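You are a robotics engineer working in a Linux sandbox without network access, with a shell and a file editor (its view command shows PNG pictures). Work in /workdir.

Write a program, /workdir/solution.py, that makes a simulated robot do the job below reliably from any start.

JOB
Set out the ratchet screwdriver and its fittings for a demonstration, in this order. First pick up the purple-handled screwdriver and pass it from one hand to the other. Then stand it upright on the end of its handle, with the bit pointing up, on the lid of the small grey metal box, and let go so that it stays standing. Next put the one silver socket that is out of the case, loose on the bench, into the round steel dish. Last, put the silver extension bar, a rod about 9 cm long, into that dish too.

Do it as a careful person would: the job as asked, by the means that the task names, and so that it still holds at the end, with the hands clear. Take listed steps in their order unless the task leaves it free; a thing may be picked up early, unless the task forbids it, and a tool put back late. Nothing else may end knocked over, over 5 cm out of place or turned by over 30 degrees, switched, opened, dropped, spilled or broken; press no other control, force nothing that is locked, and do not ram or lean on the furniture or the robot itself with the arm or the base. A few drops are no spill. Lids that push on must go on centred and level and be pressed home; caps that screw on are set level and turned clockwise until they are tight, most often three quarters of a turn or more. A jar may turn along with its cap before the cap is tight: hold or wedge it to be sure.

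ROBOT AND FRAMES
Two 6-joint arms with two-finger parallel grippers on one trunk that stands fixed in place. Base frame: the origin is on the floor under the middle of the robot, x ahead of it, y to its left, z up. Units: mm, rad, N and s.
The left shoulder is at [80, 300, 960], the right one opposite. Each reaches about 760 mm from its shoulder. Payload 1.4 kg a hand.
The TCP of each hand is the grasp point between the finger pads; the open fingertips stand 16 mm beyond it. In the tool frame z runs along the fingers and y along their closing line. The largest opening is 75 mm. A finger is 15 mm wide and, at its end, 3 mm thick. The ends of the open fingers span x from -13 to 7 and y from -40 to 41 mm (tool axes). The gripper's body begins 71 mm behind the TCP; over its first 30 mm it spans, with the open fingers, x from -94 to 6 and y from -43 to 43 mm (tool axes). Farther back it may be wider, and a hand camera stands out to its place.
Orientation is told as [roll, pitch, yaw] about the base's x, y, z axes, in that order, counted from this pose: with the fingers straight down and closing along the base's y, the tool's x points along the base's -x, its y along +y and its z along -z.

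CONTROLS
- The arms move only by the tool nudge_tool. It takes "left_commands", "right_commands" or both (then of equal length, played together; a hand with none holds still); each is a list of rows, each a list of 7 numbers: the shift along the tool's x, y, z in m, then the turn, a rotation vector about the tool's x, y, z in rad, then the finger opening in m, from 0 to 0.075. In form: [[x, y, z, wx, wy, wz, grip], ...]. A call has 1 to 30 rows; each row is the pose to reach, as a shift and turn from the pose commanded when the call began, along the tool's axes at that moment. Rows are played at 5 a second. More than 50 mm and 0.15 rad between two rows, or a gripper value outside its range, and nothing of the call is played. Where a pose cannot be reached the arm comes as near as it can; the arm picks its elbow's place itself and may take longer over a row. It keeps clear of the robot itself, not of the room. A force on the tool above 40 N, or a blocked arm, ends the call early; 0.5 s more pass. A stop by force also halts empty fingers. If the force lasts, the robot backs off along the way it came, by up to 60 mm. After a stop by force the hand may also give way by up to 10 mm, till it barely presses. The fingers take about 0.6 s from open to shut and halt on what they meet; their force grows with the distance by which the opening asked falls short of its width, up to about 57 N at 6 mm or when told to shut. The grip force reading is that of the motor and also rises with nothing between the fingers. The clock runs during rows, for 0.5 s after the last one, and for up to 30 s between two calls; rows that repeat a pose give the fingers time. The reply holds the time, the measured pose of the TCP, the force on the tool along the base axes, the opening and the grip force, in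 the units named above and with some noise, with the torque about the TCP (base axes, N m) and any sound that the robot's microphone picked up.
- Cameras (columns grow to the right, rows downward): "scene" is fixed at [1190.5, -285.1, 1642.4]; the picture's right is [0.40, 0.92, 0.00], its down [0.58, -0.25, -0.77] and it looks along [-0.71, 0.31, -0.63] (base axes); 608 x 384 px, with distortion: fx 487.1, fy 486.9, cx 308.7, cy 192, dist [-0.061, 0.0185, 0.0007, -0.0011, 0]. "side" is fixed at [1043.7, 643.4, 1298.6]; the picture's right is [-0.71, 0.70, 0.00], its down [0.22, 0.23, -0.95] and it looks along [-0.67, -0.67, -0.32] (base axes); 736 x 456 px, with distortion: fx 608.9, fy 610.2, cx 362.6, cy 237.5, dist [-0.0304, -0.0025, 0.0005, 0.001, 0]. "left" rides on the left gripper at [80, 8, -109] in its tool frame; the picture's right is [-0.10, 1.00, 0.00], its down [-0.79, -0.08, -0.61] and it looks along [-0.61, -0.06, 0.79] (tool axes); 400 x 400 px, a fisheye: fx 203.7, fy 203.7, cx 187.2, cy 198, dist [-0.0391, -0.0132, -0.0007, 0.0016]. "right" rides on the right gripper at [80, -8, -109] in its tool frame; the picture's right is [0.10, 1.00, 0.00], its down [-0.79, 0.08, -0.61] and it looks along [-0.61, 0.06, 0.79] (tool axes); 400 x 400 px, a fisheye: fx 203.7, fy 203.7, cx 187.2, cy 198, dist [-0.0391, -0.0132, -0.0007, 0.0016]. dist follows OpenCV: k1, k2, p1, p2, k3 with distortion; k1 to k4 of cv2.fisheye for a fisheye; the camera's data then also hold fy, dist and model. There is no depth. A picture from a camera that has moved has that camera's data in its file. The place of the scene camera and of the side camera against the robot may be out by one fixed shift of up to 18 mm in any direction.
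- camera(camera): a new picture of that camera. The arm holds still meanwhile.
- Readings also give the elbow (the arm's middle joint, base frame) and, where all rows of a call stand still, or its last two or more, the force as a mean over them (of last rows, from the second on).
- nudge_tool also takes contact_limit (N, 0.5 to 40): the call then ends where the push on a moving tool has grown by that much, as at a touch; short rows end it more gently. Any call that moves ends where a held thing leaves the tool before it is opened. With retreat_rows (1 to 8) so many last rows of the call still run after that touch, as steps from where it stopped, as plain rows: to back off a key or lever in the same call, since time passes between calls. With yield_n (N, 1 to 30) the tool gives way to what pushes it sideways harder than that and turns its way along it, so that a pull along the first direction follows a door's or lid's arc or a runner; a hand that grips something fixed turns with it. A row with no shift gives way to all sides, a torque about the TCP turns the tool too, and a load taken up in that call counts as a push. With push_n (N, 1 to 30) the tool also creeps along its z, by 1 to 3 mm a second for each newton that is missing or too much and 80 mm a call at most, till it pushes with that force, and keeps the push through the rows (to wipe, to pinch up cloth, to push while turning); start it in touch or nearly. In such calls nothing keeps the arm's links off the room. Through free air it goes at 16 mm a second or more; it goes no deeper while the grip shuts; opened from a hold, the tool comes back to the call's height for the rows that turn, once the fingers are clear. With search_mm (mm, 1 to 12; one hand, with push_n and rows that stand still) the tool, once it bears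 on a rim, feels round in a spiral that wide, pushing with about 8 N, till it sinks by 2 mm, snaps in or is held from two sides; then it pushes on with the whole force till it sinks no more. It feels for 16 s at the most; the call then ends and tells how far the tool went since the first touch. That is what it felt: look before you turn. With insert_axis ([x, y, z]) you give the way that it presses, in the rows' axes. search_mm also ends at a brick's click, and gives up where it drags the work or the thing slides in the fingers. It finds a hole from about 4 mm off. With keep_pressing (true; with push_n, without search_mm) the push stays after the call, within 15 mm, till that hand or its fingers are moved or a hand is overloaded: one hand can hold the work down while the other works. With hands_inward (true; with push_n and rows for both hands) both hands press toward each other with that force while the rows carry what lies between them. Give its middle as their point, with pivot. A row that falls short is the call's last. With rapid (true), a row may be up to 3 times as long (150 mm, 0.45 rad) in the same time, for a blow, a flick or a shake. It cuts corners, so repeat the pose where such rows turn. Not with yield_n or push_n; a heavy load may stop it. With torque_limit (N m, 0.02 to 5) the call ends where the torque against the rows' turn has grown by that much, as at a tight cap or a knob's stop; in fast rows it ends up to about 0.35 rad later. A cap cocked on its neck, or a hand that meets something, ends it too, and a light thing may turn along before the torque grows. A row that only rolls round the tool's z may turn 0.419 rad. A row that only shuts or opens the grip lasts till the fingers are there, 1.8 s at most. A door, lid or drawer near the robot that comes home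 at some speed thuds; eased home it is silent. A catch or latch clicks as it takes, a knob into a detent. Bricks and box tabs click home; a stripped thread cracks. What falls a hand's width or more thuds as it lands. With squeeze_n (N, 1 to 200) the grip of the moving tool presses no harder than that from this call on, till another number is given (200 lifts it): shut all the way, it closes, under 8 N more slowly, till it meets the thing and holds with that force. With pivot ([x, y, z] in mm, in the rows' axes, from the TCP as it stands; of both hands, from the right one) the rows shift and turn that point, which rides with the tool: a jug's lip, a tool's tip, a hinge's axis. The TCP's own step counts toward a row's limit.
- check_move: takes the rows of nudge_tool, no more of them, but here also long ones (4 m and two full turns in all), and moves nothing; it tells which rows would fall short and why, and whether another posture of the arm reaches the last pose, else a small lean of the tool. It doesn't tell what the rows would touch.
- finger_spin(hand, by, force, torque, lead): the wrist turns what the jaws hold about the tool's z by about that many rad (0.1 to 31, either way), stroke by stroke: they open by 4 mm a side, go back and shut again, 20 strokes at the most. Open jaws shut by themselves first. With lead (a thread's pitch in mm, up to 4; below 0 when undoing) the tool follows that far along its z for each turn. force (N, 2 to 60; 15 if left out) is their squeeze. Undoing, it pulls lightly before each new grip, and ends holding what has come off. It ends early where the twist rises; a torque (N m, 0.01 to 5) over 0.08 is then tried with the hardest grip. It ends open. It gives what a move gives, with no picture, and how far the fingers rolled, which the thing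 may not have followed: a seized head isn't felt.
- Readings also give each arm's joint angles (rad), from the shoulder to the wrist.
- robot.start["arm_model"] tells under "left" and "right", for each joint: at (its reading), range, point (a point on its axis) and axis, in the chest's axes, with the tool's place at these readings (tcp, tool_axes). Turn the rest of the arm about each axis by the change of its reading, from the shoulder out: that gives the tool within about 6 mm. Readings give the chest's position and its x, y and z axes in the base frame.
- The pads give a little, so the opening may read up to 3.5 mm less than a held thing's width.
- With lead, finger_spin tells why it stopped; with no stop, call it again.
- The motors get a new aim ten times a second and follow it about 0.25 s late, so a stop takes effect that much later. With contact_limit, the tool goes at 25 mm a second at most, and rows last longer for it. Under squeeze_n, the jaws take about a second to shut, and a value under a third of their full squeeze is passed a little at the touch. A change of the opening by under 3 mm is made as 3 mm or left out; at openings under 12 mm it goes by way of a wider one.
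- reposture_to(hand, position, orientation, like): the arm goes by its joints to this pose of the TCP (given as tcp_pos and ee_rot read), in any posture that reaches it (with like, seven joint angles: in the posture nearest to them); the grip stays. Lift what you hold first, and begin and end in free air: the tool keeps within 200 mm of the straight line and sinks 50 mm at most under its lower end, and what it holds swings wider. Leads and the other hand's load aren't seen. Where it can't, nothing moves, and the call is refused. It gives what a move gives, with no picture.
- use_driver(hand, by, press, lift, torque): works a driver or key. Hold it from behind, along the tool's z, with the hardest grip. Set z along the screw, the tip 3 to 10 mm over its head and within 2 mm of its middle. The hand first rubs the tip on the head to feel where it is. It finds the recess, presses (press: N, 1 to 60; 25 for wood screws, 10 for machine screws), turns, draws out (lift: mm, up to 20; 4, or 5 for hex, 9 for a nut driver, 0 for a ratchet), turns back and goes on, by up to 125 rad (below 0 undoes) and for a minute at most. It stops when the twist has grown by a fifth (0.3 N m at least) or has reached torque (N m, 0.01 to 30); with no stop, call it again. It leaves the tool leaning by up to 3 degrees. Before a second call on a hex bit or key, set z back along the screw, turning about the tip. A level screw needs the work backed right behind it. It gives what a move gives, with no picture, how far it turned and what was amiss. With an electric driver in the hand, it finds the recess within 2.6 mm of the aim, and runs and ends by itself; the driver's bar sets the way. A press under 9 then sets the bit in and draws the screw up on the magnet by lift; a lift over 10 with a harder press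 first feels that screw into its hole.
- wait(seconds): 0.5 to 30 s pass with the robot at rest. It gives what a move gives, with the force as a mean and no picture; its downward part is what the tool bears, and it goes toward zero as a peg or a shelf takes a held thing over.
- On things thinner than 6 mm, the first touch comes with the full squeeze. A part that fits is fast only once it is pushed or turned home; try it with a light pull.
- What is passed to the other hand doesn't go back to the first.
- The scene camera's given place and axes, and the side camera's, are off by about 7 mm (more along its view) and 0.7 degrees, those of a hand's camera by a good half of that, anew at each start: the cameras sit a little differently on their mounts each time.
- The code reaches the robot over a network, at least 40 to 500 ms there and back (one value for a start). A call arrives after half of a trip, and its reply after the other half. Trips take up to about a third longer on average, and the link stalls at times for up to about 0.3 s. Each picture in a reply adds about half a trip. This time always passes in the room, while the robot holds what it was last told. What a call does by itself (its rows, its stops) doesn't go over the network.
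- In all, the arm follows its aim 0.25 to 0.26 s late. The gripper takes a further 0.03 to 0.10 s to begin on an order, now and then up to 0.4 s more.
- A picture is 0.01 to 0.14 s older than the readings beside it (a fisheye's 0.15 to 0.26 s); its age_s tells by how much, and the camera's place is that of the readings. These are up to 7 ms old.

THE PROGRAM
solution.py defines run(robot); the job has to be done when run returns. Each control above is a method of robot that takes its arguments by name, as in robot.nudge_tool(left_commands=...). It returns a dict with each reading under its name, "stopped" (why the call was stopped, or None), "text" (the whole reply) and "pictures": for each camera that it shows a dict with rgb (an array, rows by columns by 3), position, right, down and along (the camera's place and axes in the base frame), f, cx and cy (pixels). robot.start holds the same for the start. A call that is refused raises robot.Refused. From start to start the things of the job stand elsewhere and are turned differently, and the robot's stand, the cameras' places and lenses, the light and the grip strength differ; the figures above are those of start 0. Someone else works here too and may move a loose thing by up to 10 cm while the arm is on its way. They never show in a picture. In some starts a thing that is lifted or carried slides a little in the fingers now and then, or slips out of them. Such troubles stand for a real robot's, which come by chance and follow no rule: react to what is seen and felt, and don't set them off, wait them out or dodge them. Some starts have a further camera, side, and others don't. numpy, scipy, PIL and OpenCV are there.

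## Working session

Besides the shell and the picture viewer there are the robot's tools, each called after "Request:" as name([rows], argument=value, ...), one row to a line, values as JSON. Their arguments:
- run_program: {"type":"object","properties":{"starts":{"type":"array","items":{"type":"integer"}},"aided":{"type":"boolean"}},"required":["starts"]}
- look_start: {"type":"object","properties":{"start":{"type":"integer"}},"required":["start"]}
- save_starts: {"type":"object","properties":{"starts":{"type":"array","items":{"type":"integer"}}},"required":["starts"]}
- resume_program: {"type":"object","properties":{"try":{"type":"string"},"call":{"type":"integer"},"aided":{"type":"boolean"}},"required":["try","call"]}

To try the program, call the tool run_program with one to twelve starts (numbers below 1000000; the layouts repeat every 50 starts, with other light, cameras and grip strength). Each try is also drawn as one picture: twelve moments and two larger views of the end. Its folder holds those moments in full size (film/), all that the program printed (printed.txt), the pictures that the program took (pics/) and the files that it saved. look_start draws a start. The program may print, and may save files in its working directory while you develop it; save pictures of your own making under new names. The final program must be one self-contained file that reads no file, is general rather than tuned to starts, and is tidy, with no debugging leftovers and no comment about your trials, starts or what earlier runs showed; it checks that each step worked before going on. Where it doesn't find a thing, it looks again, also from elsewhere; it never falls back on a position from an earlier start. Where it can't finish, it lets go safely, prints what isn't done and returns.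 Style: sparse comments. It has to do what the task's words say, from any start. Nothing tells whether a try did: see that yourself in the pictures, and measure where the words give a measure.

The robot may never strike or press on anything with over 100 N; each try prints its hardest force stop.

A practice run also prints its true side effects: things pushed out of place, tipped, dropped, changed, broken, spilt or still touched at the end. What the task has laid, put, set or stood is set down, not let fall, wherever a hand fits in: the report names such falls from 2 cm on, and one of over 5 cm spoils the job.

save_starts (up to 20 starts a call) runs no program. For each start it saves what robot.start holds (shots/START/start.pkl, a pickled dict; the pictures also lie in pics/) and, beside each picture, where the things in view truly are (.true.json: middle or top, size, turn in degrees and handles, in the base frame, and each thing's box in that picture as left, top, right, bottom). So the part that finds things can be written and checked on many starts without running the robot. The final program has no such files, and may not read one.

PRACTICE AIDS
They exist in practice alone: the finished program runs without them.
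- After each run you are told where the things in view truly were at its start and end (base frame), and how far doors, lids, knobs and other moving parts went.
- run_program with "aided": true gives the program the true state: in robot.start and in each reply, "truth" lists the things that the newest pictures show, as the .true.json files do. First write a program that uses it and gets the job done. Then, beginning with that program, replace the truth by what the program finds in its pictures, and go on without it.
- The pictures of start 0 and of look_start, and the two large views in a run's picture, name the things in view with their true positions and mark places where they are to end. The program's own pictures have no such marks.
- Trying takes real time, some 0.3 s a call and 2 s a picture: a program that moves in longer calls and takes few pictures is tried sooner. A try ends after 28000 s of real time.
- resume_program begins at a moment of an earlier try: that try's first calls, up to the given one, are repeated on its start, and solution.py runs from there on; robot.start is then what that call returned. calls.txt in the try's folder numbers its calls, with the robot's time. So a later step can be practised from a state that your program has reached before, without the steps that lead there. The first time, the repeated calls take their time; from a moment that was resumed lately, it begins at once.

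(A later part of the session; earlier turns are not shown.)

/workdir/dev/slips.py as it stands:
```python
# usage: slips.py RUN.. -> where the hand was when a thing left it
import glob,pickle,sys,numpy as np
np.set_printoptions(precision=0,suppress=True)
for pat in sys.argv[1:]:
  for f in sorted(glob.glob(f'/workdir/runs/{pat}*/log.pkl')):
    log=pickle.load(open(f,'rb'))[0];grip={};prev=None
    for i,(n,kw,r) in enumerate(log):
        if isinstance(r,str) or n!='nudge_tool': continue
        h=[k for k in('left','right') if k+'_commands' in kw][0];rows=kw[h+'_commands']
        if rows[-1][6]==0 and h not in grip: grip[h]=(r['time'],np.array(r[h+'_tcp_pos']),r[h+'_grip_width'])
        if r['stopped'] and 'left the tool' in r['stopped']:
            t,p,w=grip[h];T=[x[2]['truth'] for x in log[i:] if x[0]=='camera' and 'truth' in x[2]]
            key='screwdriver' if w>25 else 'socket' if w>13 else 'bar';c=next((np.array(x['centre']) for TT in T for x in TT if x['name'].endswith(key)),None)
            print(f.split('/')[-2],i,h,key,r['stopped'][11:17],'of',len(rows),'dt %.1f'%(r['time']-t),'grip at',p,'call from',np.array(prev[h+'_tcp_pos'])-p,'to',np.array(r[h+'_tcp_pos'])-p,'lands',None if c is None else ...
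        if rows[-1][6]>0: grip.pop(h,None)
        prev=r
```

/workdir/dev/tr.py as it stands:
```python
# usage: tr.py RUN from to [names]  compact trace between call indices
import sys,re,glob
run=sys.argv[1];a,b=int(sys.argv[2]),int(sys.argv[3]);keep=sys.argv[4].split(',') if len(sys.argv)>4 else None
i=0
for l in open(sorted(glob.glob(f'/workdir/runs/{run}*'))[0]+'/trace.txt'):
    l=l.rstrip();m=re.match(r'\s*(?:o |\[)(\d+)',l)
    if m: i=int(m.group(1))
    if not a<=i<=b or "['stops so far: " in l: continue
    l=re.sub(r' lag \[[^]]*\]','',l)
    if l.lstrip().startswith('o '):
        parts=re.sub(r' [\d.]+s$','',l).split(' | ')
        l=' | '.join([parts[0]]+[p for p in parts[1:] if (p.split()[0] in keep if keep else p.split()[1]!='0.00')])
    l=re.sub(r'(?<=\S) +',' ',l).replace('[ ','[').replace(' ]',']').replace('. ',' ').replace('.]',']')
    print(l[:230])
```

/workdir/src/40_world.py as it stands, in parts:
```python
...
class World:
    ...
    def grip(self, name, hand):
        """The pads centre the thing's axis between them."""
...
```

Request:
run_program(starts=[100,101,102,103,104,105,106,107,108,109,111,112], aided=true)

```text
start 100: the program ran to its end; ended at 290 s after 176 calls; force stops 0; side effects: none; picture: runs/021_start100/film.png
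truly, at the start (base frame, mm): ratchet screwdriver middle [452.0, -350.0, 916.0], turned -90.0 degrees; box cover plate middle [480.0, 150.0, 941.0], turned -90.0 degrees; thirteen millimetre socket middle [446.0, -9.0, 912.0], turned -175.0 degrees; steel parts dish middle [717.0, 225.0, 921.0], turned -60.0 degrees; extension bar middle [624.0, -69.0, 906.0], turned -90.0 degrees; front cover screw middle [452.0, 198.0, 941.0], turned -90.0 degrees; die-cast box middle [480.0, 150.0, 920.0], turned -90.0 degrees; ratchet collar middle [513.0, -350.0, 917.0], turned to -0.0 degrees (shut -24.0, open 24.0); back cover screw middle [508.0, 102.0, 941.0], turned -90.0 degrees; magnetic bit holder middle [560.0, -350.0, 919.0], turned to -0.0 degrees (shut 0.0, open 360.0); cross-head bit middle [606.0, -350.0, 920.0], turned -90.0 degrees
truly, at the end (base frame, mm): ratchet screwdriver middle [480.0, 150.0, 997.0], turned 167.0 degrees; box cover plate middle [480.0, 150.0, 941.0], turned -90.0 degrees; thirteen millimetre socket middle [709.0, 187.0, 926.0], turned -159.0 degrees; steel parts dish middle [717.0, 225.0, 921.0], turned -60.0 degrees; extension bar middle [728.0, 234.0, 920.0], turned -88.0 degrees; magnetic bit holder middle [480.0, 150.0, 1105.0], turned to 0.1 degrees (shut 0.0, open 360.0); front cover screw middle [452.0, 198.0, 941.0], turned -90.0 degrees; ratchet collar middle [480.0, 150.0, 1057.0], turned to 0.0 degrees (shut -24.0, open 24.0); cross-head bit middle [480.0, 150.0, 1151.0], turned 167.0 degrees; die-cast box middle [480.0, 150.0, 920.0], turned -90.0 degrees; back cover screw middle [508.0, 102.0, 941.0], turned -90.0 degrees
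truly, parts that move: ratchet collar turns from -24 (shut) to 24 (open) degrees: -0 at the start, -0 to 0.1 on the way, 0 at the end; magnetic bit holder turns from 0 (shut) to 360 (open) degrees: -0 at the start, -0 to 0.1 on the way, 0.1 at the end; clear bit cover turns from 0 (shut) to 200 (open) degrees: 200 at the start, 200 to 200 on the way, 200 at the end; purple case lid turns from 0 (shut) to 191 (open) degrees: 190.6 at the start, 190.6 to 190.6 on the way, 190.6 at the end
Trouble: the driver has left the right hand.
calls 177 t 288.3

start 101: the program ran to its end; ended at 338 s after 167 calls; force stops 0; side effects: none; picture: runs/021_start101/film.png
truly, at the start (base frame, mm): ratchet screwdriver middle [402.0, -300.0, 916.0], turned -90.0 degrees; box cover plate middle [430.0, 200.0, 941.0], turned -90.0 degrees; thirteen millimetre socket middle [466.0, 23.0, 912.0], turned 0.0 degrees; steel parts dish middle [584.0, 273.0, 921.0], turned -171.0 degrees; extension bar middle [574.0, -19.0, 906.0], turned -90.0 degrees; front cover screw middle [402.0, 248.0, 941.0], turned -90.0 degrees; die-cast box middle [430.0, 200.0, 920.0], turned -90.0 degrees; back cover screw middle [458.0, 152.0, 941.0], turned -90.0 degrees; ratchet collar middle [463.0, -300.0, 917.0], turned to -0.0 degrees (shut -24.0, open 24.0); magnetic bit holder middle [510.0, -300.0, 919.0], turned to -0.0 degrees (shut 0.0, open 360.0); cross-head bit middle [556.0, -300.0, 920.0], turned -90.0 degrees
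truly, at the end (base frame, mm): ratchet screwdriver middle [430.0, 198.0, 997.0], turned -23.0 degrees; box cover plate middle [430.0, 200.0, 941.0], turned -90.0 degrees; thirteen millimetre socket middle [596.0, 314.0, 926.0], turned 28.0 degrees; steel parts dish middle [584.0, 273.0, 921.0], turned -171.0 degrees; extension bar middle [580.0, 264.0, 920.0], turned -99.0 degrees; magnetic bit holder middle [430.0, 198.0, 1105.0], turned to 0.0 degrees (shut 0.0, open 360.0); ratchet collar middle [430.0, 198.0, 1057.0], turned to 0.2 degrees (shut -24.0, open 24.0); cross-head bit middle [430.0, 198.0, 1151.0], turned -23.0 degrees; front cover screw middle [402.0, 248.0, 941.0], turned -90.0 degrees; die-cast box middle [430.0, 200.0, 920.0], turned -90.0 degrees; back cover screw middle [458.0, 152.0, 941.0], turned -90.0 degrees
truly, parts that move: ratchet collar turns from -24 (shut) to 24 (open) degrees: -0 at the start, -0 to 0.2 on the way, 0.2 at the end; magnetic bit holder turns from 0 (shut) to 360 (open) degrees: -0 at the start, -0 to -0 on the way, 0 at the end; clear bit cover turns from 0 (shut) to 200 (open) degrees: 200 at the start, 200 to 200 on the way, 200 at the end; purple case lid turns from 0 (shut) to 191 (open) degrees: 190.6 at the start, 190.6 to 190.6 on the way, 190.6 at the end

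calls 168 t 333.4

start 102: the program ran to its end; ended at 312 s after 168 calls; force stops 0; side effects: none; picture: runs/021_start102/film.png
truly, at the start (base frame, mm): ratchet screwdriver middle [452.0, -300.0, 916.0], turned -90.0 degrees; box cover plate middle [480.0, 200.0, 941.0], turned -90.0 degrees; thirteen millimetre socket middle [515.0, 107.0, 912.0], turned 148.0 degrees; steel parts dish middle [726.0, 194.0, 921.0], turned 71.0 degrees; extension bar middle [624.0, -19.0, 906.0], turned -90.0 degrees; front cover screw middle [452.0, 248.0, 941.0], turned -90.0 degrees; die-cast box middle [480.0, 200.0, 920.0], turned -90.0 degrees; ratchet collar middle [513.0, -300.0, 917.0], turned to -0.0 degrees (shut -24.0, open 24.0); magnetic bit holder middle [560.0, -300.0, 919.0], turned to -0.0 degrees (shut 0.0, open 360.0); back cover screw middle [508.0, 152.0, 941.0], turned -90.0 degrees; cross-head bit middle [606.0, -300.0, 920.0], turned -90.0 degrees
truly, at the end (base frame, mm): ratchet screwdriver middle [480.0, 199.0, 997.0], turned -3.0 degrees; box cover plate middle [480.0, 200.0, 941.0], turned -90.0 degrees; thirteen millimetre socket middle [727.0, 234.0, 926.0], turned 81.0 degrees; steel parts dish middle [726.0, 194.0, 921.0], turned 71.0 degrees; extension bar middle [731.0, 184.0, 920.0], turned -110.0 degrees; magnetic bit holder middle [480.0, 199.0, 1105.0], turned to 0.0 degrees (shut 0.0, open 360.0); ratchet collar middle [480.0, 199.0, 1057.0], turned to 0.0 degrees (shut -24.0, open 24.0); cross-head bit middle [480.0, 199.0, 1151.0], turned -3.0 degrees; front cover screw middle [452.0, 248.0, 941.0], turned -90.0 degrees; die-cast box middle [480.0, 200.0, 920.0], turned -90.0 degrees; back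 cover screw middle [508.0, 152.0, 941.0], turned -90.0 degrees
truly, parts that move: ratchet collar turns from -24 (shut) to 24 (open) degrees: -0 at the start, -0 to -0 on the way, 0 at the end; magnetic bit holder turns from 0 (shut) to 360 (open) degrees: -0 at the start, -0 to -0 on the way, 0 at the end; clear bit cover turns from 0 (shut) to 200 (open) degrees: 200 at the start, 200 to 200 on the way, 200 at the end; purple case lid turns from 0 (shut) to 191 (open) degrees: 190.6 at the start, 190.6 to 190.6 on the way, 190.6 at the end

calls 169 t 308.1

start 103: the program ran to its end; ended at 342 s after 245 calls; force stops 0; side effects: thirteen millimetre socket was let fall 2 cm into its place; picture: runs/021_start103/film.png
truly, at the start (base frame, mm): ratchet screwdriver middle [452.0, -400.0, 916.0], turned -90.0 degrees; box cover plate middle [480.0, 100.0, 941.0], turned -90.0 degrees; thirteen millimetre socket middle [403.0, -86.0, 912.0], turned -156.0 degrees; steel parts dish middle [790.0, 57.0, 921.0], turned 133.0 degrees; extension bar middle [624.0, -119.0, 906.0], turned -90.0 degrees; front cover screw middle [452.0, 148.0, 941.0], turned -90.0 degrees; die-cast box middle [480.0, 100.0, 920.0], turned -90.0 degrees; ratchet collar middle [513.0, -400.0, 917.0], turned to -0.0 degrees (shut -24.0, open 24.0); magnetic bit holder middle [560.0, -400.0, 919.0], turned to -0.0 degrees (shut 0.0, open 360.0); back cover screw middle [508.0, 52.0, 941.0], turned -90.0 degrees; cross-head bit middle [606.0, -400.0, 920.0], turned -90.0 degrees
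truly, at the end (base frame, mm): ratchet screwdriver middle [481.0, 98.0, 997.0], turned -121.0 degrees; box cover plate middle [480.0, 100.0, 941.0], turned -90.0 degrees; thirteen millimetre socket middle [784.0, 106.0, 926.0], turned -143.0 degrees; steel parts dish middle [790.0, 57.0, 921.0], turned 133.0 degrees; extension bar middle [683.0, -47.0, 906.0], turned -145.0 degrees; front cover screw middle [452.0, 148.0, 941.0], turned -90.0 degrees; magnetic bit holder middle [481.0, 98.0, 1105.0], turned to -1.1 degrees (shut 0.0, open 360.0); ratchet collar middle [481.0, 98.0, 1057.0], turned to -0.0 degrees (shut -24.0, open 24.0); cross-head bit middle [481.0, 98.0, 1151.0], turned -122.0 degrees; die-cast box middle [480.0, 100.0, 920.0], turned -90.0 degrees
truly, parts that move: ratchet collar turns from -24 (shut) to 24 (open) degrees: -0 at the start, -0.2 to -0 on the way, -0 at the end; magnetic bit holder turns from 0 (shut) to 360 (open) degrees: -0 at the start, -1.1 to -0 on the way, -1.1 at the end; clear bit cover turns from 0 (shut) to 200 (open) degrees: 200 at the start, 200 to 200 on the way, 200 at the end; purple case lid turns from 0 (shut) to 191 (open) degrees: 190.6 at the start, 190.6 to 190.6 on the way, 190.6 at the end; shaft clip slides from 0 (shut) to 2 (open) mm: -0 at the start, -0 to -0 on the way, -0 at the end
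Trouble: the driver has left the right hand.
Trouble: the driver has left the right hand.
Trouble: neither hand can get at the bar.
Trouble: neither hand can get at the bar.
Trouble: neither hand can get at the bar.
Trouble: neither hand can get at the bar.
Trouble: neither hand can get at the bar.
Trouble: neither hand can get at the bar.
Trouble: neither hand can get at the bar.
Trouble: neither hand can get at the bar.
Trouble: neither hand can get at the bar.
Trouble: neither hand can get at the bar.
Trouble: neither hand can get at the bar.
Trouble: neither hand can get at the bar.
Not done: putting the extension bar in the dish; leaving the screwdriver standing with the hands clear.
calls 246 t 279.0

start 104: the program ran to its end; ended at 305 s after 191 calls; force stops 0; side effects: none; picture: runs/021_start104/film.png
truly, at the start (base frame, mm): ratchet screwdriver middle [452.0, -300.0, 916.0], turned -90.0 degrees; box cover plate middle [480.0, 200.0, 941.0], turned -90.0 degrees; thirteen millimetre socket middle [475.0, -76.0, 912.0], turned 133.0 degrees; steel parts dish middle [768.0, 136.0, 921.0], turned -175.0 degrees; extension bar middle [624.0, -19.0, 906.0], turned -90.0 degrees; front cover screw middle [452.0, 248.0, 941.0], turned -90.0 degrees; die-cast box middle [480.0, 200.0, 920.0], turned -90.0 degrees; ratchet collar middle [513.0, -300.0, 917.0], turned to -0.0 degrees (shut -24.0, open 24.0); back cover screw middle [508.0, 152.0, 941.0], turned -90.0 degrees; magnetic bit holder middle [560.0, -300.0, 919.0], turned to -0.0 degrees (shut 0.0, open 360.0); cross-head bit middle [606.0, -300.0, 920.0], turned -90.0 degrees
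truly, at the end (base frame, mm): ratchet screwdriver middle [470.0, 174.0, 997.0], turned -163.0 degrees; box cover plate middle [480.0, 200.0, 941.0], turned -90.0 degrees; thirteen millimetre socket middle [753.0, 172.0, 926.0], turned 138.0 degrees; steel parts dish middle [767.0, 136.0, 921.0], turned -176.0 degrees; extension bar middle [752.0, 123.0, 920.0], turned -115.0 degrees; magnetic bit holder middle [470.0, 174.0, 1105.0], turned to -0.2 degrees (shut 0.0, open 360.0); ratchet collar middle [470.0, 174.0, 1057.0], turned to -0.0 degrees (shut -24.0, open 24.0); front cover screw middle [452.0, 248.0, 941.0], turned -90.0 degrees; cross-head bit middle [470.0, 174.0, 1151.0], turned -163.0 degrees; die-cast box middle [480.0, 200.0, 920.0], turned -90.0 degrees; back cover screw middle [508.0, 152.0, 941.0], turned -90.0 degrees
truly, parts that move: ratchet collar turns from -24 (shut) to 24 (open) degrees: -0 at the start, -0.1 to -0 on the way, -0 at the end; magnetic bit holder turns from 0 (shut) to 360 (open) degrees: -0 at the start, -0.2 to -0 on the way, -0.2 at the end; clear bit cover turns from 0 (shut) to 200 (open) degrees: 200 at the start, 200 to 200 on the way, 200 at the end; purple case lid turns from 0 (shut) to 191 (open) degrees: 190.6 at the start, 190.6 to 190.6 on the way, 190.6 at the end
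Trouble: the driver has left the right hand.
calls 192 t 303.3

start 105: the program ran to its end; ended at 286 s after 165 calls; force stops 0; side effects: none; picture: runs/021_start105/film.png
truly, at the start (base frame, mm): ratchet screwdriver middle [452.0, -300.0, 916.0], turned -90.0 degrees; box cover plate middle [480.0, 200.0, 941.0], turned -90.0 degrees; thirteen millimetre socket middle [532.0, -43.0, 912.0], turned -90.0 degrees; steel parts dish middle [732.0, 224.0, 921.0], turned -93.0 degrees; extension bar middle [624.0, -19.0, 906.0], turned -90.0 degrees; front cover screw middle [452.0, 248.0, 941.0], turned -90.0 degrees; die-cast box middle [480.0, 200.0, 920.0], turned -90.0 degrees; ratchet collar middle [513.0, -300.0, 917.0], turned to -0.0 degrees (shut -24.0, open 24.0); back cover screw middle [508.0, 152.0, 941.0], turned -90.0 degrees; magnetic bit holder middle [560.0, -300.0, 919.0], turned to -0.0 degrees (shut 0.0, open 360.0); cross-head bit middle [606.0, -300.0, 920.0], turned -90.0 degrees
truly, at the end (base frame, mm): ratchet screwdriver middle [481.0, 199.0, 997.0], turned -4.0 degrees; box cover plate middle [480.0, 200.0, 941.0], turned -90.0 degrees; thirteen millimetre socket middle [743.0, 263.0, 926.0], turned -61.0 degrees; steel parts dish middle [732.0, 224.0, 921.0], turned -93.0 degrees; extension bar middle [731.0, 223.0, 920.0], turned -107.0 degrees; magnetic bit holder middle [481.0, 199.0, 1105.0], turned to -0.0 degrees (shut 0.0, open 360.0); ratchet collar middle [481.0, 199.0, 1057.0], turned to -0.0 degrees (shut -24.0, open 24.0); cross-head bit middle [481.0, 199.0, 1151.0], turned -4.0 degrees; front cover screw middle [452.0, 248.0, 941.0], turned -90.0 degrees; die-cast box middle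 [480.0, 200.0, 920.0], turned -90.0 degrees; back cover screw middle [508.0, 152.0, 941.0], turned -90.0 degrees
truly, parts that move: ratchet collar turns from -24 (shut) to 24 (open) degrees: -0 at the start, -0 to -0 on the way, -0 at the end; magnetic bit holder turns from 0 (shut) to 360 (open) degrees: -0 at the start, -0 to -0 on the way, -0 at the end; clear bit cover turns from 0 (shut) to 200 (open) degrees: 200 at the start, 200 to 200 on the way, 200 at the end; purple case lid turns from 0 (shut) to 191 (open) degrees: 190.6 at the start, 190.6 to 190.6 on the way, 190.6 at the end

calls 166 t 283.2

start 106: the program ran to its end; ended at 386 s after 216 calls; force stops 0; side effects: none; picture: runs/021_start106/film.png
truly, at the start (base frame, mm): ratchet screwdriver middle [452.0, -400.0, 916.0], turned -90.0 degrees; box cover plate middle [480.0, 100.0, 941.0], turned -90.0 degrees; thirteen millimetre socket middle [455.0, -51.0, 912.0], turned 137.0 degrees; steel parts dish middle [768.0, 105.0, 921.0], turned -83.0 degrees; extension bar middle [624.0, -119.0, 906.0], turned -90.0 degrees; front cover screw middle [452.0, 148.0, 941.0], turned -90.0 degrees; ratchet collar middle [513.0, -400.0, 917.0], turned to -0.0 degrees (shut -24.0, open 24.0); die-cast box middle [480.0, 100.0, 920.0], turned -90.0 degrees; magnetic bit holder middle [560.0, -400.0, 919.0], turned to -0.0 degrees (shut 0.0, open 360.0); back cover screw middle [508.0, 52.0, 941.0], turned -90.0 degrees; cross-head bit middle [606.0, -400.0, 920.0], turned -90.0 degrees
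truly, at the end (base frame, mm): ratchet screwdriver middle [481.0, 98.0, 997.0], turned -16.0 degrees; box cover plate middle [480.0, 100.0, 941.0], turned -90.0 degrees; thirteen millimetre socket middle [733.0, 83.0, 926.0], turned 170.0 degrees; steel parts dish middle [767.0, 106.0, 921.0], turned -80.0 degrees; extension bar middle [762.0, 109.0, 920.0], turned -108.0 degrees; front cover screw middle [452.0, 148.0, 941.0], turned -90.0 degrees; magnetic bit holder middle [481.0, 98.0, 1105.0], turned to 0.1 degrees (shut 0.0, open 360.0); ratchet collar middle [481.0, 98.0, 1057.0], turned to 0.0 degrees (shut -24.0, open 24.0); cross-head bit middle [481.0, 98.0, 1151.0], turned -16.0 degrees; die-cast box middle [480.0, 100.0, 920.0], turned -90.0 degrees; back cover screw middle [508.0, 52.0, 941.0], turned -90.0 degrees
truly, parts that move: ratchet collar turns from -24 (shut) to 24 (open) degrees: -0 at the start, -0 to -0 on the way, 0 at the end; magnetic bit holder turns from 0 (shut) to 360 (open) degrees: -0 at the start, -0 to 0.1 on the way, 0.1 at the end; clear bit cover turns from 0 (shut) to 200 (open) degrees: 200 at the start, 200 to 200 on the way, 200 at the end; purple case lid turns from 0 (shut) to 191 (open) degrees: 190.6 at the start, 190.6 to 190.6 on the way, 190.6 at the end
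Trouble: the driver has left the right hand.
calls 217 t 382.4

start 107: the program ran to its end; ended at 311 s after 182 calls; force stops 0; side effects: none; picture: runs/021_start107/film.png
truly, at the start (base frame, mm): ratchet screwdriver middle [452.0, -300.0, 916.0], turned -90.0 degrees; box cover plate middle [480.0, 200.0, 941.0], turned -90.0 degrees; thirteen millimetre socket middle [548.0, 124.0, 912.0], turned -107.0 degrees; steel parts dish middle [672.0, 282.0, 921.0], turned -122.0 degrees; extension bar middle [624.0, -19.0, 906.0], turned -90.0 degrees; die-cast box middle [480.0, 200.0, 920.0], turned -90.0 degrees; ratchet collar middle [513.0, -300.0, 917.0], turned to -0.0 degrees (shut -24.0, open 24.0); magnetic bit holder middle [560.0, -300.0, 919.0], turned to -0.0 degrees (shut 0.0, open 360.0); back cover screw middle [508.0, 152.0, 941.0], turned -90.0 degrees; cross-head bit middle [606.0, -300.0, 920.0], turned -90.0 degrees
truly, at the end (base frame, mm): ratchet screwdriver middle [483.0, 201.0, 997.0], turned -9.0 degrees; box cover plate middle [480.0, 200.0, 941.0], turned -90.0 degrees; thirteen millimetre socket middle [722.0, 251.0, 926.0], turned -163.0 degrees; steel parts dish middle [731.0, 291.0, 921.0], turned -121.0 degrees; extension bar middle [728.0, 290.0, 920.0], turned -90.0 degrees; magnetic bit holder middle [483.0, 201.0, 1105.0], turned to 0.0 degrees (shut 0.0, open 360.0); ratchet collar middle [483.0, 201.0, 1057.0], turned to 0.0 degrees (shut -24.0, open 24.0); cross-head bit middle [483.0, 201.0, 1151.0], turned -9.0 degrees; die-cast box middle [480.0, 200.0, 920.0], turned -90.0 degrees; back cover screw middle [508.0, 152.0, 941.0], turned -90.0 degrees
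truly, parts that move: ratchet collar turns from -24 (shut) to 24 (open) degrees: -0 at the start, -0 to -0 on the way, 0 at the end; magnetic bit holder turns from 0 (shut) to 360 (open) degrees: -0 at the start, -0 to -0 on the way, 0 at the end; clear bit cover turns from 0 (shut) to 200 (open) degrees: 200 at the start, 200 to 200 on the way, 200 at the end; purple case lid turns from 0 (shut) to 191 (open) degrees: 190.6 at the start, 190.6 to 190.6 on the way, 190.6 at the end

calls 183 t 307.7

start 108: the program ran to its end; ended at 344 s after 207 calls; force stops 0; side effects: none; picture: runs/021_start108/film.png
truly, at the start (base frame, mm): ratchet screwdriver middle [452.0, -400.0, 916.0], turned -90.0 degrees; box cover plate middle [480.0, 100.0, 941.0], turned -90.0 degrees; thirteen millimetre socket middle [549.0, 25.0, 912.0], turned 140.0 degrees; steel parts dish middle [707.0, 78.0, 921.0], turned -92.0 degrees; extension bar middle [624.0, -119.0, 906.0], turned -90.0 degrees; front cover screw middle [452.0, 148.0, 941.0], turned -90.0 degrees; ratchet collar middle [513.0, -400.0, 917.0], turned to -0.0 degrees (shut -24.0, open 24.0); die-cast box middle [480.0, 100.0, 920.0], turned -90.0 degrees; magnetic bit holder middle [560.0, -400.0, 919.0], turned to -0.0 degrees (shut 0.0, open 360.0); back cover screw middle [508.0, 52.0, 941.0], turned -90.0 degrees; cross-head bit middle [606.0, -400.0, 920.0], turned -90.0 degrees
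truly, at the end (base frame, mm): ratchet screwdriver middle [492.0, 126.0, 997.0], turned -8.0 degrees; box cover plate middle [480.0, 100.0, 941.0], turned -90.0 degrees; thirteen millimetre socket middle [714.0, 118.0, 926.0], turned 120.0 degrees; steel parts dish middle [707.0, 78.0, 921.0], turned -93.0 degrees; extension bar middle [710.0, 70.0, 920.0], turned -42.0 degrees; magnetic bit holder middle [492.0, 126.0, 1105.0], turned to -0.0 degrees (shut 0.0, open 360.0); ratchet collar middle [492.0, 126.0, 1057.0], turned to 0.0 degrees (shut -24.0, open 24.0); cross-head bit middle [492.0, 126.0, 1151.0], turned -8.0 degrees; front cover screw middle [452.0, 148.0, 941.0], turned -90.0 degrees; die-cast box middle [480.0, 100.0, 920.0], turned -90.0 degrees; back cover screw middle [508.0, 52.0, 941.0], turned -90.0 degrees
truly, parts that move: ratchet collar turns from -24 (shut) to 24 (open) degrees: -0 at the start, -0 to -0 on the way, 0 at the end; magnetic bit holder turns from 0 (shut) to 360 (open) degrees: -0 at the start, -0 to -0 on the way, -0 at the end; clear bit cover turns from 0 (shut) to 200 (open) degrees: 200 at the start, 200 to 200 on the way, 200 at the end; purple case lid turns from 0 (shut) to 191 (open) degrees: 190.6 at the start, 190.6 to 190.6 on the way, 190.6 at the end
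Trouble: the socket is not seen where it was.
Trouble: the socket is not seen where it was.
Trouble: the bar is seen to lie elsewhere.
calls 208 t 341.0

start 109: the program ran to its end; ended at 231 s after 155 calls; force stops 0; side effects: none; picture: runs/021_start109/film.png
truly, at the start (base frame, mm): ratchet screwdriver middle [452.0, -400.0, 916.0], turned -90.0 degrees; box cover plate middle [480.0, 100.0, 941.0], turned -90.0 degrees; thirteen millimetre socket middle [378.0, -76.0, 912.0], turned -41.0 degrees; steel parts dish middle [625.0, 143.0, 921.0], turned 93.0 degrees; extension bar middle [624.0, -119.0, 906.0], turned -90.0 degrees; front cover screw middle [452.0, 148.0, 941.0], turned -90.0 degrees; ratchet collar middle [513.0, -400.0, 917.0], turned to -0.0 degrees (shut -24.0, open 24.0); die-cast box middle [480.0, 100.0, 920.0], turned -90.0 degrees; magnetic bit holder middle [560.0, -400.0, 919.0], turned to -0.0 degrees (shut 0.0, open 360.0); back cover screw middle [508.0, 52.0, 941.0], turned -90.0 degrees
truly, at the end (base frame, mm): ratchet screwdriver middle [482.0, 98.0, 997.0], turned -12.0 degrees; box cover plate middle [480.0, 100.0, 941.0], turned -90.0 degrees; thirteen millimetre socket middle [640.0, 179.0, 926.0], turned 4.0 degrees; steel parts dish middle [625.0, 143.0, 921.0], turned 93.0 degrees; extension bar middle [644.0, 121.0, 920.0], turned 143.0 degrees; front cover screw middle [452.0, 148.0, 941.0], turned -90.0 degrees; magnetic bit holder middle [483.0, 98.0, 1105.0], turned to 0.0 degrees (shut 0.0, open 360.0); ratchet collar middle [483.0, 98.0, 1057.0], turned to -0.0 degrees (shut -24.0, open 24.0); cross-head bit middle [483.0, 98.0, 1151.0], turned -12.0 degrees; die-cast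 box middle [480.0, 100.0, 920.0], turned -90.0 degrees; back cover screw middle [508.0, 52.0, 941.0], turned -90.0 degrees
truly, parts that move: ratchet collar turns from -24 (shut) to 24 (open) degrees: -0 at the start, -0 to -0 on the way, -0 at the end; magnetic bit holder turns from 0 (shut) to 360 (open) degrees: -0 at the start, -0 to -0 on the way, 0 at the end; clear bit cover turns from 0 (shut) to 200 (open) degrees: 200 at the start, 200 to 200 on the way, 200 at the end; purple case lid turns from 0 (shut) to 191 (open) degrees: 190.6 at the start, 190.6 to 190.6 on the way, 190.6 at the end

calls 156 t 229.9

start 111: the program ran to its end; ended at 316 s after 168 calls; force stops 0; side effects: extension bar was let fall 2 cm into its place; picture: runs/021_start111/film.png
truly, at the start (base frame, mm): ratchet screwdriver middle [452.0, -350.0, 916.0], turned -90.0 degrees; box cover plate middle [480.0, 150.0, 941.0], turned -90.0 degrees; thirteen millimetre socket middle [436.0, -73.0, 912.0], turned 46.0 degrees; steel parts dish middle [761.0, 108.0, 921.0], turned 27.0 degrees; extension bar middle [624.0, -69.0, 906.0], turned -90.0 degrees; front cover screw middle [452.0, 198.0, 941.0], turned -90.0 degrees; die-cast box middle [480.0, 150.0, 920.0], turned -90.0 degrees; ratchet collar middle [513.0, -350.0, 917.0], turned to -0.0 degrees (shut -24.0, open 24.0); back cover screw middle [508.0, 102.0, 941.0], turned -90.0 degrees; magnetic bit holder middle [560.0, -350.0, 919.0], turned to -0.0 degrees (shut 0.0, open 360.0); cross-head bit middle [606.0, -350.0, 920.0], turned -90.0 degrees
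truly, at the end (base frame, mm): ratchet screwdriver middle [480.0, 148.0, 997.0], turned -6.0 degrees; box cover plate middle [480.0, 150.0, 941.0], turned -90.0 degrees; thirteen millimetre socket middle [752.0, 152.0, 926.0], turned 51.0 degrees; steel parts dish middle [761.0, 108.0, 921.0], turned 27.0 degrees; extension bar middle [745.0, 97.0, 920.0], turned -139.0 degrees; front cover screw middle [452.0, 198.0, 941.0], turned -90.0 degrees; magnetic bit holder middle [480.0, 148.0, 1105.0], turned to -0.0 degrees (shut 0.0, open 360.0); ratchet collar middle [480.0, 148.0, 1057.0], turned to -0.0 degrees (shut -24.0, open 24.0); cross-head bit middle [480.0, 148.0, 1151.0], turned -6.0 degrees; die-cast box middle [480.0, 150.0, 920.0], turned -90.0 degrees; back cover screw middle [508.0, 102.0, 941.0], turned -90.0 degrees
truly, parts that move: ratchet collar turns from -24 (shut) to 24 (open) degrees: -0 at the start, -0 to -0 on the way, -0 at the end; magnetic bit holder turns from 0 (shut) to 360 (open) degrees: -0 at the start, -0 to -0 on the way, -0 at the end; clear bit cover turns from 0 (shut) to 200 (open) degrees: 200 at the start, 200 to 200 on the way, 200 at the end; purple case lid turns from 0 (shut) to 191 (open) degrees: 190.6 at the start, 190.6 to 190.6 on the way, 190.6 at the end

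calls 169 t 312.5

start 112: the program ran to its end; ended at 254 s after 161 calls; force stops 0; side effects: none; picture: runs/021_start112/film.png
truly, at the start (base frame, mm): ratchet screwdriver middle [452.0, -250.0, 916.0], turned -90.0 degrees; box cover plate middle [480.0, 250.0, 941.0], turned -90.0 degrees; thirteen millimetre socket middle [446.0, -52.0, 912.0], turned 119.0 degrees; steel parts dish middle [802.0, 221.0, 921.0], turned 22.0 degrees; extension bar middle [624.0, 31.0, 906.0], turned -90.0 degrees; die-cast box middle [480.0, 250.0, 920.0], turned -90.0 degrees; ratchet collar middle [513.0, -250.0, 917.0], turned to -0.0 degrees (shut -24.0, open 24.0); back cover screw middle [508.0, 202.0, 941.0], turned -90.0 degrees; magnetic bit holder middle [560.0, -250.0, 919.0], turned to -0.0 degrees (shut 0.0, open 360.0); cross-head bit middle [606.0, -250.0, 920.0], turned -90.0 degrees
truly, at the end (base frame, mm): ratchet screwdriver middle [471.0, 223.0, 997.0], turned -2.0 degrees; box cover plate middle [480.0, 250.0, 941.0], turned -90.0 degrees; thirteen millimetre socket middle [768.0, 245.0, 926.0], turned 166.0 degrees; steel parts dish middle [802.0, 221.0, 921.0], turned 22.0 degrees; extension bar middle [811.0, 194.0, 920.0], turned -57.0 degrees; magnetic bit holder middle [471.0, 223.0, 1105.0], turned to 0.0 degrees (shut 0.0, open 360.0); ratchet collar middle [471.0, 223.0, 1057.0], turned to 0.0 degrees (shut -24.0, open 24.0); cross-head bit middle [471.0, 223.0, 1151.0], turned -2.0 degrees; die-cast box middle [480.0, 250.0, 920.0], turned -90.0 degrees; back cover screw middle [508.0, 202.0, 941.0], turned -90.0 degrees
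truly, parts that move: ratchet collar turns from -24 (shut) to 24 (open) degrees: -0 at the start, -0 to -0 on the way, 0 at the end; magnetic bit holder turns from 0 (shut) to 360 (open) degrees: -0 at the start, -0 to -0 on the way, 0 at the end; clear bit cover turns from 0 (shut) to 200 (open) degrees: 200 at the start, 200 to 200 on the way, 200 at the end; purple case lid turns from 0 (shut) to 191 (open) degrees: 190.6 at the start, 190.6 to 190.6 on the way, 190.6 at the end

calls 162 t 252.7
```

```bash
cd /workdir; python3 dev/slips.py 021; for s in 100 103 104 106; do echo == $s; grep -E "plan_grasp|Trouble|TEXT|clasp right 0" runs/021_start$s/trace.txt | grep -v "stops so far" | head -12 | cut -c1-200; done
```

```text
021_start100 25 right screwdriver row 9  of 17 dt 9.1 grip at [ 443. -349.  909.] call from [-13.   1.  60.] to [ 44. 122.  71.] lands [ 64. 157.   8.]
021_start103 22 right screwdriver row 4  of 4 dt 3.9 grip at [ 443. -400.  918.] call from [-19.   4.  41.] to [-9. -2. 68.] lands [-8.  2. -0.]
021_start103 45 right screwdriver row 15 of 22 dt 10.7 grip at [ 426. -398.  917.] call from [-14.  -0.  60.] to [116. 284. 119.] lands [ 83. 165.  -1.]
021_start104 30 right screwdriver row 6  of 19 dt 8.0 grip at [ 443. -301.  912.] call from [-14.   0.  59.] to [38. 90. 84.] lands [36. 92.  5.]
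021_start106 22 right screwdriver row 7  of 7 dt 2.5 grip at [ 441. -404.  924.] call from [0. 0. 0.] to [-11.   2.  48.] lands [-9.  8. -8.]
== 100
 * plan_grasp [39.07  0.    0.5   1.  ] 0.5
  * plan_grasp [39.07  0.    0.5   1.  ] 0.5
   . clasp right 0 -> 32.2
   TEXT stopped in row 9 (right hand): the held thing left the tool; the commanded pose is now the measured one ['heard: thud', 'stopped in row 9 (right hand): the held thing left the tool; the comman
Trouble: the driver has left the right hand.
 * plan_grasp [39.01 -0.    0.5   1.  ] 0.6
  * plan_grasp [39.01 -0.    0.5   1.  ] 0.6
   . clasp right 0 -> 32.2
  * plan_grasp [ 0.   -0.68  0.75  1.  ] 0.0
  * plan_grasp [32.   -0.24  0.88  0.22] 11.5
== 103
 * plan_grasp [38.98 -0.    0.5   1.  ] 0.5
  * plan_grasp [38.98 -0.    0.5   1.  ] 0.5
   . clasp right 0 -> 32.2
   TEXT stopped in row 4 (right hand): the held thing left the tool; the commanded pose is now the measured one ['stopped in row 4 (right hand): the held thing left the tool; the commanded pose is now
Trouble: the driver has left the right hand.
 * plan_grasp [39.   0.   0.5  1. ] 0.5
  * plan_grasp [39.   0.   0.5  1. ] 0.5
   . clasp right 0 -> 31.8
   TEXT stopped in row 15 (right hand): the held thing left the tool; the commanded pose is now the measured one ['heard: thud', 'stopped in row 15 (right hand): the held thing left the tool; the comm
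Trouble: the driver has left the right hand.
 * plan_grasp [38.98 -0.    0.5   1.  ] 0.7
  * plan_grasp [38.98 -0.    0.5   1.  ] 0.7
== 104
 * plan_grasp [39.01 -0.    0.5   1.  ] 0.5
  * plan_grasp [39.01 -0.    0.5   1.  ] 0.5
   . clasp right 0 -> 32.3
   TEXT stopped in row 6 (right hand): the held thing left the tool; the commanded pose is now the measured one ['heard: thud', 'stopped in row 6 (right hand): the held thing left the tool; the comman
Trouble: the driver has left the right hand.
 * plan_grasp [39.04  0.    0.5   1.  ] 0.6
  * plan_grasp [39.04  0.    0.5   1.  ] 0.6
   . clasp right 0 -> 32.0
  * plan_grasp [ 0.   -0.75  0.75  1.  ] 0.0
  * plan_grasp [28.88  0.    0.8  -0.62] 0.3
== 106
 * plan_grasp [38.98 -0.    0.5   1.  ] 0.6
  * plan_grasp [38.98 -0.    0.5   1.  ] 0.6
   . clasp right 0 -> 32.3
   TEXT stopped in row 7 (right hand): the held thing left the tool; the commanded pose is now the measured one ['stopped in row 7 (right hand): the held thing left the tool; the commanded pose is now
Trouble: the driver has left the right hand.
 * plan_grasp [39.04 -0.    0.5   1.  ] 0.5
  * plan_grasp [39.04 -0.    0.5   1.  ] 0.5
   . clasp right 0 -> 32.3
  * plan_grasp [ 0.   -0.72  0.75  1.  ] 0.0
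  * plan_grasp [29.02  0.    0.8   0.37] 0.1
   . clasp right 0 -> 10.5
  * plan_grasp [29.09 -0.    0.8   0.83] 0.1
```

```bash
cd /workdir; cat > dev/grips.py <<'EOF'
# usage: grips.py RUN.. -> each hold: thing, hand, force, seconds, path length, ended by slip?
import glob,pickle,sys,numpy as np
for pat in sys.argv[1:]:
  for f in sorted(glob.glob(f'/workdir/runs/{pat}*/log.pkl')):
    log=pickle.load(open(f,'rb'))[0];grip={};line=f.split('/')[-2]
    for i,(n,kw,r) in enumerate(log):
        if isinstance(r,str) or n!='nudge_tool': continue
        h=[k for k in('left','right') if k+'_commands' in kw][0];rows=kw[h+'_commands']
        if rows[-1][6]==0 and h not in grip: grip[h]=(r['time'],r[h+'_grip_width'],r[h+'_grip_force'])
        slip=r['stopped'] and 'left the tool' in r['stopped']
        if h in grip and grip[h] and (slip or rows[-1][6]>0):
            t,w,F=grip[h];line+=f" | {h[0]}{'D' if w>25 else 's' if w>13 else 'b' if w>5 else '-'} {F:.0f}N {r['time']-t:.0f}s"+(' SLIP' if slip else '');grip[h]=None
        if rows[-1][6]>0: grip.pop(h,None)
    print(line)
EOF
python3 dev/grips.py 013 014 015 016 017 018 021
```

```text
013_start3 | rD 56N 41s | lD 55N 62s | ls 55N 33s | rb 55N 21s | lb 55N 33s
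013_start5 | rD 57N 37s | lD 57N 56s | ls 57N 35s | lb 57N 34s
013_start6 | rD 55N 30s | lD 55N 59s | ls 55N 34s | rb 56N 19s | lb 55N 39s
013_start7 | rD 56N 36s | lD 56N 37s | lD 56N 213s
013_start8 | rD 56N 38s | lD 57N 58s | ls 56N 36s | rb 57N 26s
013_start9 | rD 58N 40s | lD 58N 64s | ls 58N 32s | rb 58N 22s | lb 58N 31s
016_start12 | rD 59N 37s | lD 59N 60s | ls 59N 28s | lb 59N 36s
016_start14 | rD 60N 32s | lD 60N 55s
016_start18 | rD 51N 34s | lD 51N 48s | ls 52N 26s | rb 51N 8s SLIP | rb 51N 26s
016_start25 | rD 59N 55s | lD 60N 58s | rs 60N 38s | rb 60N 19s
016_start3 | rD 55N 38s | lD 55N 63s | ls 55N 35s | rb 54N 24s
016_start7 | rD 56N 9s SLIP | rD 55N 36s | lD 56N 55s | ls 56N 30s | lb 55N 30s
017_start13 | rD 52N 35s | lD 52N 56s | ls 52N 30s | rb 52N 21s
017_start14 | rD 60N 32s | lD 60N 59s | ls 60N 26s | lb 60N 26s
017_start19 | rD 54N 30s | lD 54N 52s | ls 54N 30s | lb 54N 33s
017_start25 | rD 60N 34s | lD 60N 51s | rs 60N 22s | rb 60N 26s | r- 43N 2s | r- 46N 1s | r- 46N 1s | r- 46N 1s | r- 46N 1s | r- 46N 1s
017_start26 | rD 54N 32s | lD 53N 58s | ls 54N 28s | lb 54N 30s
017_start28 | rD 51N 33s | lD 51N 47s | ls 50N 23s | lb 51N 20s
018_start10 | rD 56N 28s | lD 57N 48s | ls 57N 29s | lb 57N 26s
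018_start15 | rD 54N 30s | lD 54N 59s | ls 54N 19s | rs 54N 21s | lb 54N 16s SLIP | rb 54N 49s
018_start20 | rD 56N 34s | lD 55N 52s | ls 56N 39s | rb 55N 18s | lb 55N 31s
018_start22 | rD 50N 43s | lD 50N 56s | ls 50N 33s | lb 50N 37s
018_start25 | rD 60N 37s | lD 60N 50s | rs 60N 20s | rb 60N 19s
018_start27 | rD 56N 36s | lD 56N 59s | ls 57N 33s | rb 57N 29s
021_start100 | rD 57N 9s SLIP | rD 57N 28s | lD 56N 51s | ls 58N 31s | lb 58N 32s
021_start101 | rD 59N 38s | lD 58N 66s | ls 59N 38s | lb 59N 37s
021_start102 | rD 51N 35s | lD 51N 68s | ls 51N 32s | lb 51N 32s
021_start103 | rD 55N 4s SLIP | rD 55N 11s SLIP | rD 54N 34s | lD 55N 57s | ls 55N 30s
021_start104 | rD 56N 8s SLIP | rD 56N 32s | lD 55N 50s | ls 56N 26s | lb 56N 27s
021_start105 | rD 57N 34s | lD 57N 59s | ls 58N 29s | lb 57N 33s
021_start106 | rD 55N 2s SLIP | rD 55N 36s | lD 55N 64s | ls 55N 30s | rb 55N 16s | lb 55N 41s
021_start107 | rD 56N 38s | lD 56N 68s | ls 56N 29s | lb 56N 33s
021_start108 | rD 57N 38s | lD 57N 54s | ls 57N 26s | rb 57N 27s
021_start109 | rD 58N 32s | lD 58N 47s | ls 58N 26s | rb 58N 18s
021_start111 | rD 54N 36s | lD 54N 65s | ls 54N 37s | lb 54N 35s
021_start112 | rD 59N 30s | lD 58N 55s | ls 58N 26s | lb 60N 25s
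```

```bash
cd /workdir; python3 dev/tr.py 021_start103 0 400 bar | grep -E "^ *o .*bar|Trouble|\] (stow|pick|hand_over|stand)|plan_stow" | awk '{print}' | cut -c1-120 | head -60; OMP_NUM_THREADS=1 python3 - <<'EOF'
import pickle
log=pickle.load(open('/workdir/runs/021_start103/log.pkl','rb'))[0];last=None
for i,(n,kw,r) in enumerate(log):
    if not isinstance(r,str):
        for t in r.get('truth',[]):
            if t['name']=='extension bar':
                c=[round(x) for x in t['centre']]+[round(t['yaw'])]
                if c!=last: print(i,c);last=c
EOF
```

```text
o 0 scene | bar 0.61 [3.8 1.8 -0.2]
o 0 side | bar 0.74 [-1.9 -4.2 -0.4]
  o 5 scene | bar 0.62 [-2.7 -3.7 -0.5]
  o 6 side | bar 0.75 [-2.6 -4.2 -0.6]
  o 7 left | bar 0.83 [-1 3.5 -0.6]
  o 8 right | bar 0.86 [-0.6 0.6 -0.6]
 [10 t16] pick right driver offer
  o 13 right | bar 0.83 [0.2 -0.1 -0.6]
  o 16 right | bar 0.89 [0.8 0.1 -0.6]
  o 18 right | bar 0.86 [0.9 0.4 -0.6]
Trouble: the driver has left the right hand.
 [29 t56] pick right driver offer
  o 32 right | bar 0.86 [1.1 0.3 -0.6]
  o 35 right | bar 0.85 [1.1 0.2 -0.6]
  o 37 right | bar 0.86 [1 0.3 -0.7]
  o 43 right | bar 0.84 [0.9 0.3 -0.6]
 [43 t77] hand_over
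Trouble: the driver has left the right hand.
 [52 t94] pick right driver offer
  o 55 right | bar 0.00 [-58 -71.6 -0.7]
  o 61 right | bar 0.00 [-57.9 -71.7 -0.7]
  o 64 right | bar 0.00 [-58 -71.8 -0.7]
  o 69 right | bar 0.00 [-57.9 -71.7 -0.7]
 [69 t120] hand_over
  o 73 right | bar 0.00 [-58.1 -70.9 -0.7]
  o 75 left | bar 0.00 [-58.4 -71.6 -0.7]
  o 78 left | bar 0.00 [-58.4 -71.7 -0.7]
  o 80 left | bar 0.00 [-58.5 -71.7 -0.7]
  o 90 left | bar 0.00 [-58.5 -71.7 -0.7]
 [90 t156] stand
  o 97 left | bar 0.00 [-58.5 -71.6 -0.7]
  o 99 right | bar 0.00 [-58.5 -71.6 -0.7]
  o 105 right | bar 0.00 [-58.5 -71.6 -0.7]
  o 109 right | bar 0.00 [-58.5 -71.6 -0.7]
   o 111 right | bar 0.00 [-58.5 -71.6 -0.7]
  o 118 right | bar 0.00 [-58.6 -71.6 -0.7]
[122 t208] stow socket
 [122 t208] stowed socket
 * plan_stow 26.3 left True
 [128 t219] pick left socket dish
  o 131 left | bar 0.00 [-58.7 -71.3 -0.8]
  o 134 left | bar 0.00 [-58.8 -71.3 -0.8]
  o 136 left | bar 0.00 [-58.8 -71.3 -0.8]
  o 141 left | bar 0.00 [-58.7 -71.3 -0.8]
  o 146 scene | bar 0.00 [-58.7 -71.2 -0.8]
  o 147 side | bar 0.00 [-58.7 -71.2 -0.8]
  o 148 right | bar 0.00 [-58.7 -71.2 -0.8]
  o 149 left | bar 0.00 [-58.7 -71.2 -0.8]
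  o 152 left | bar 0.00 [-58.7 -71.2 -0.8]
 [156 t273] stowed socket
[159 t279] stow bar
 [159 t279] stowed bar
  o 162 scene | bar 0.73 [-0.5 2.7 -0.2]
  o 163 side | bar 0.79 [-1.8 0.2 -0.2]
 * plan_stow 1000 None False
Trouble: neither hand can get at the bar.
[163 t279] stow bar
 [163 t279] stowed bar
  o 166 scene | bar 0.75 [-0.5 2.7 -0.2]
  o 167 side | bar 0.56 [-1.8 2.1 -0.5]
0 [624, -119, 906, -90]
45 [672, -55, 906, 40]
46 [683, -47, 906, -145]
```

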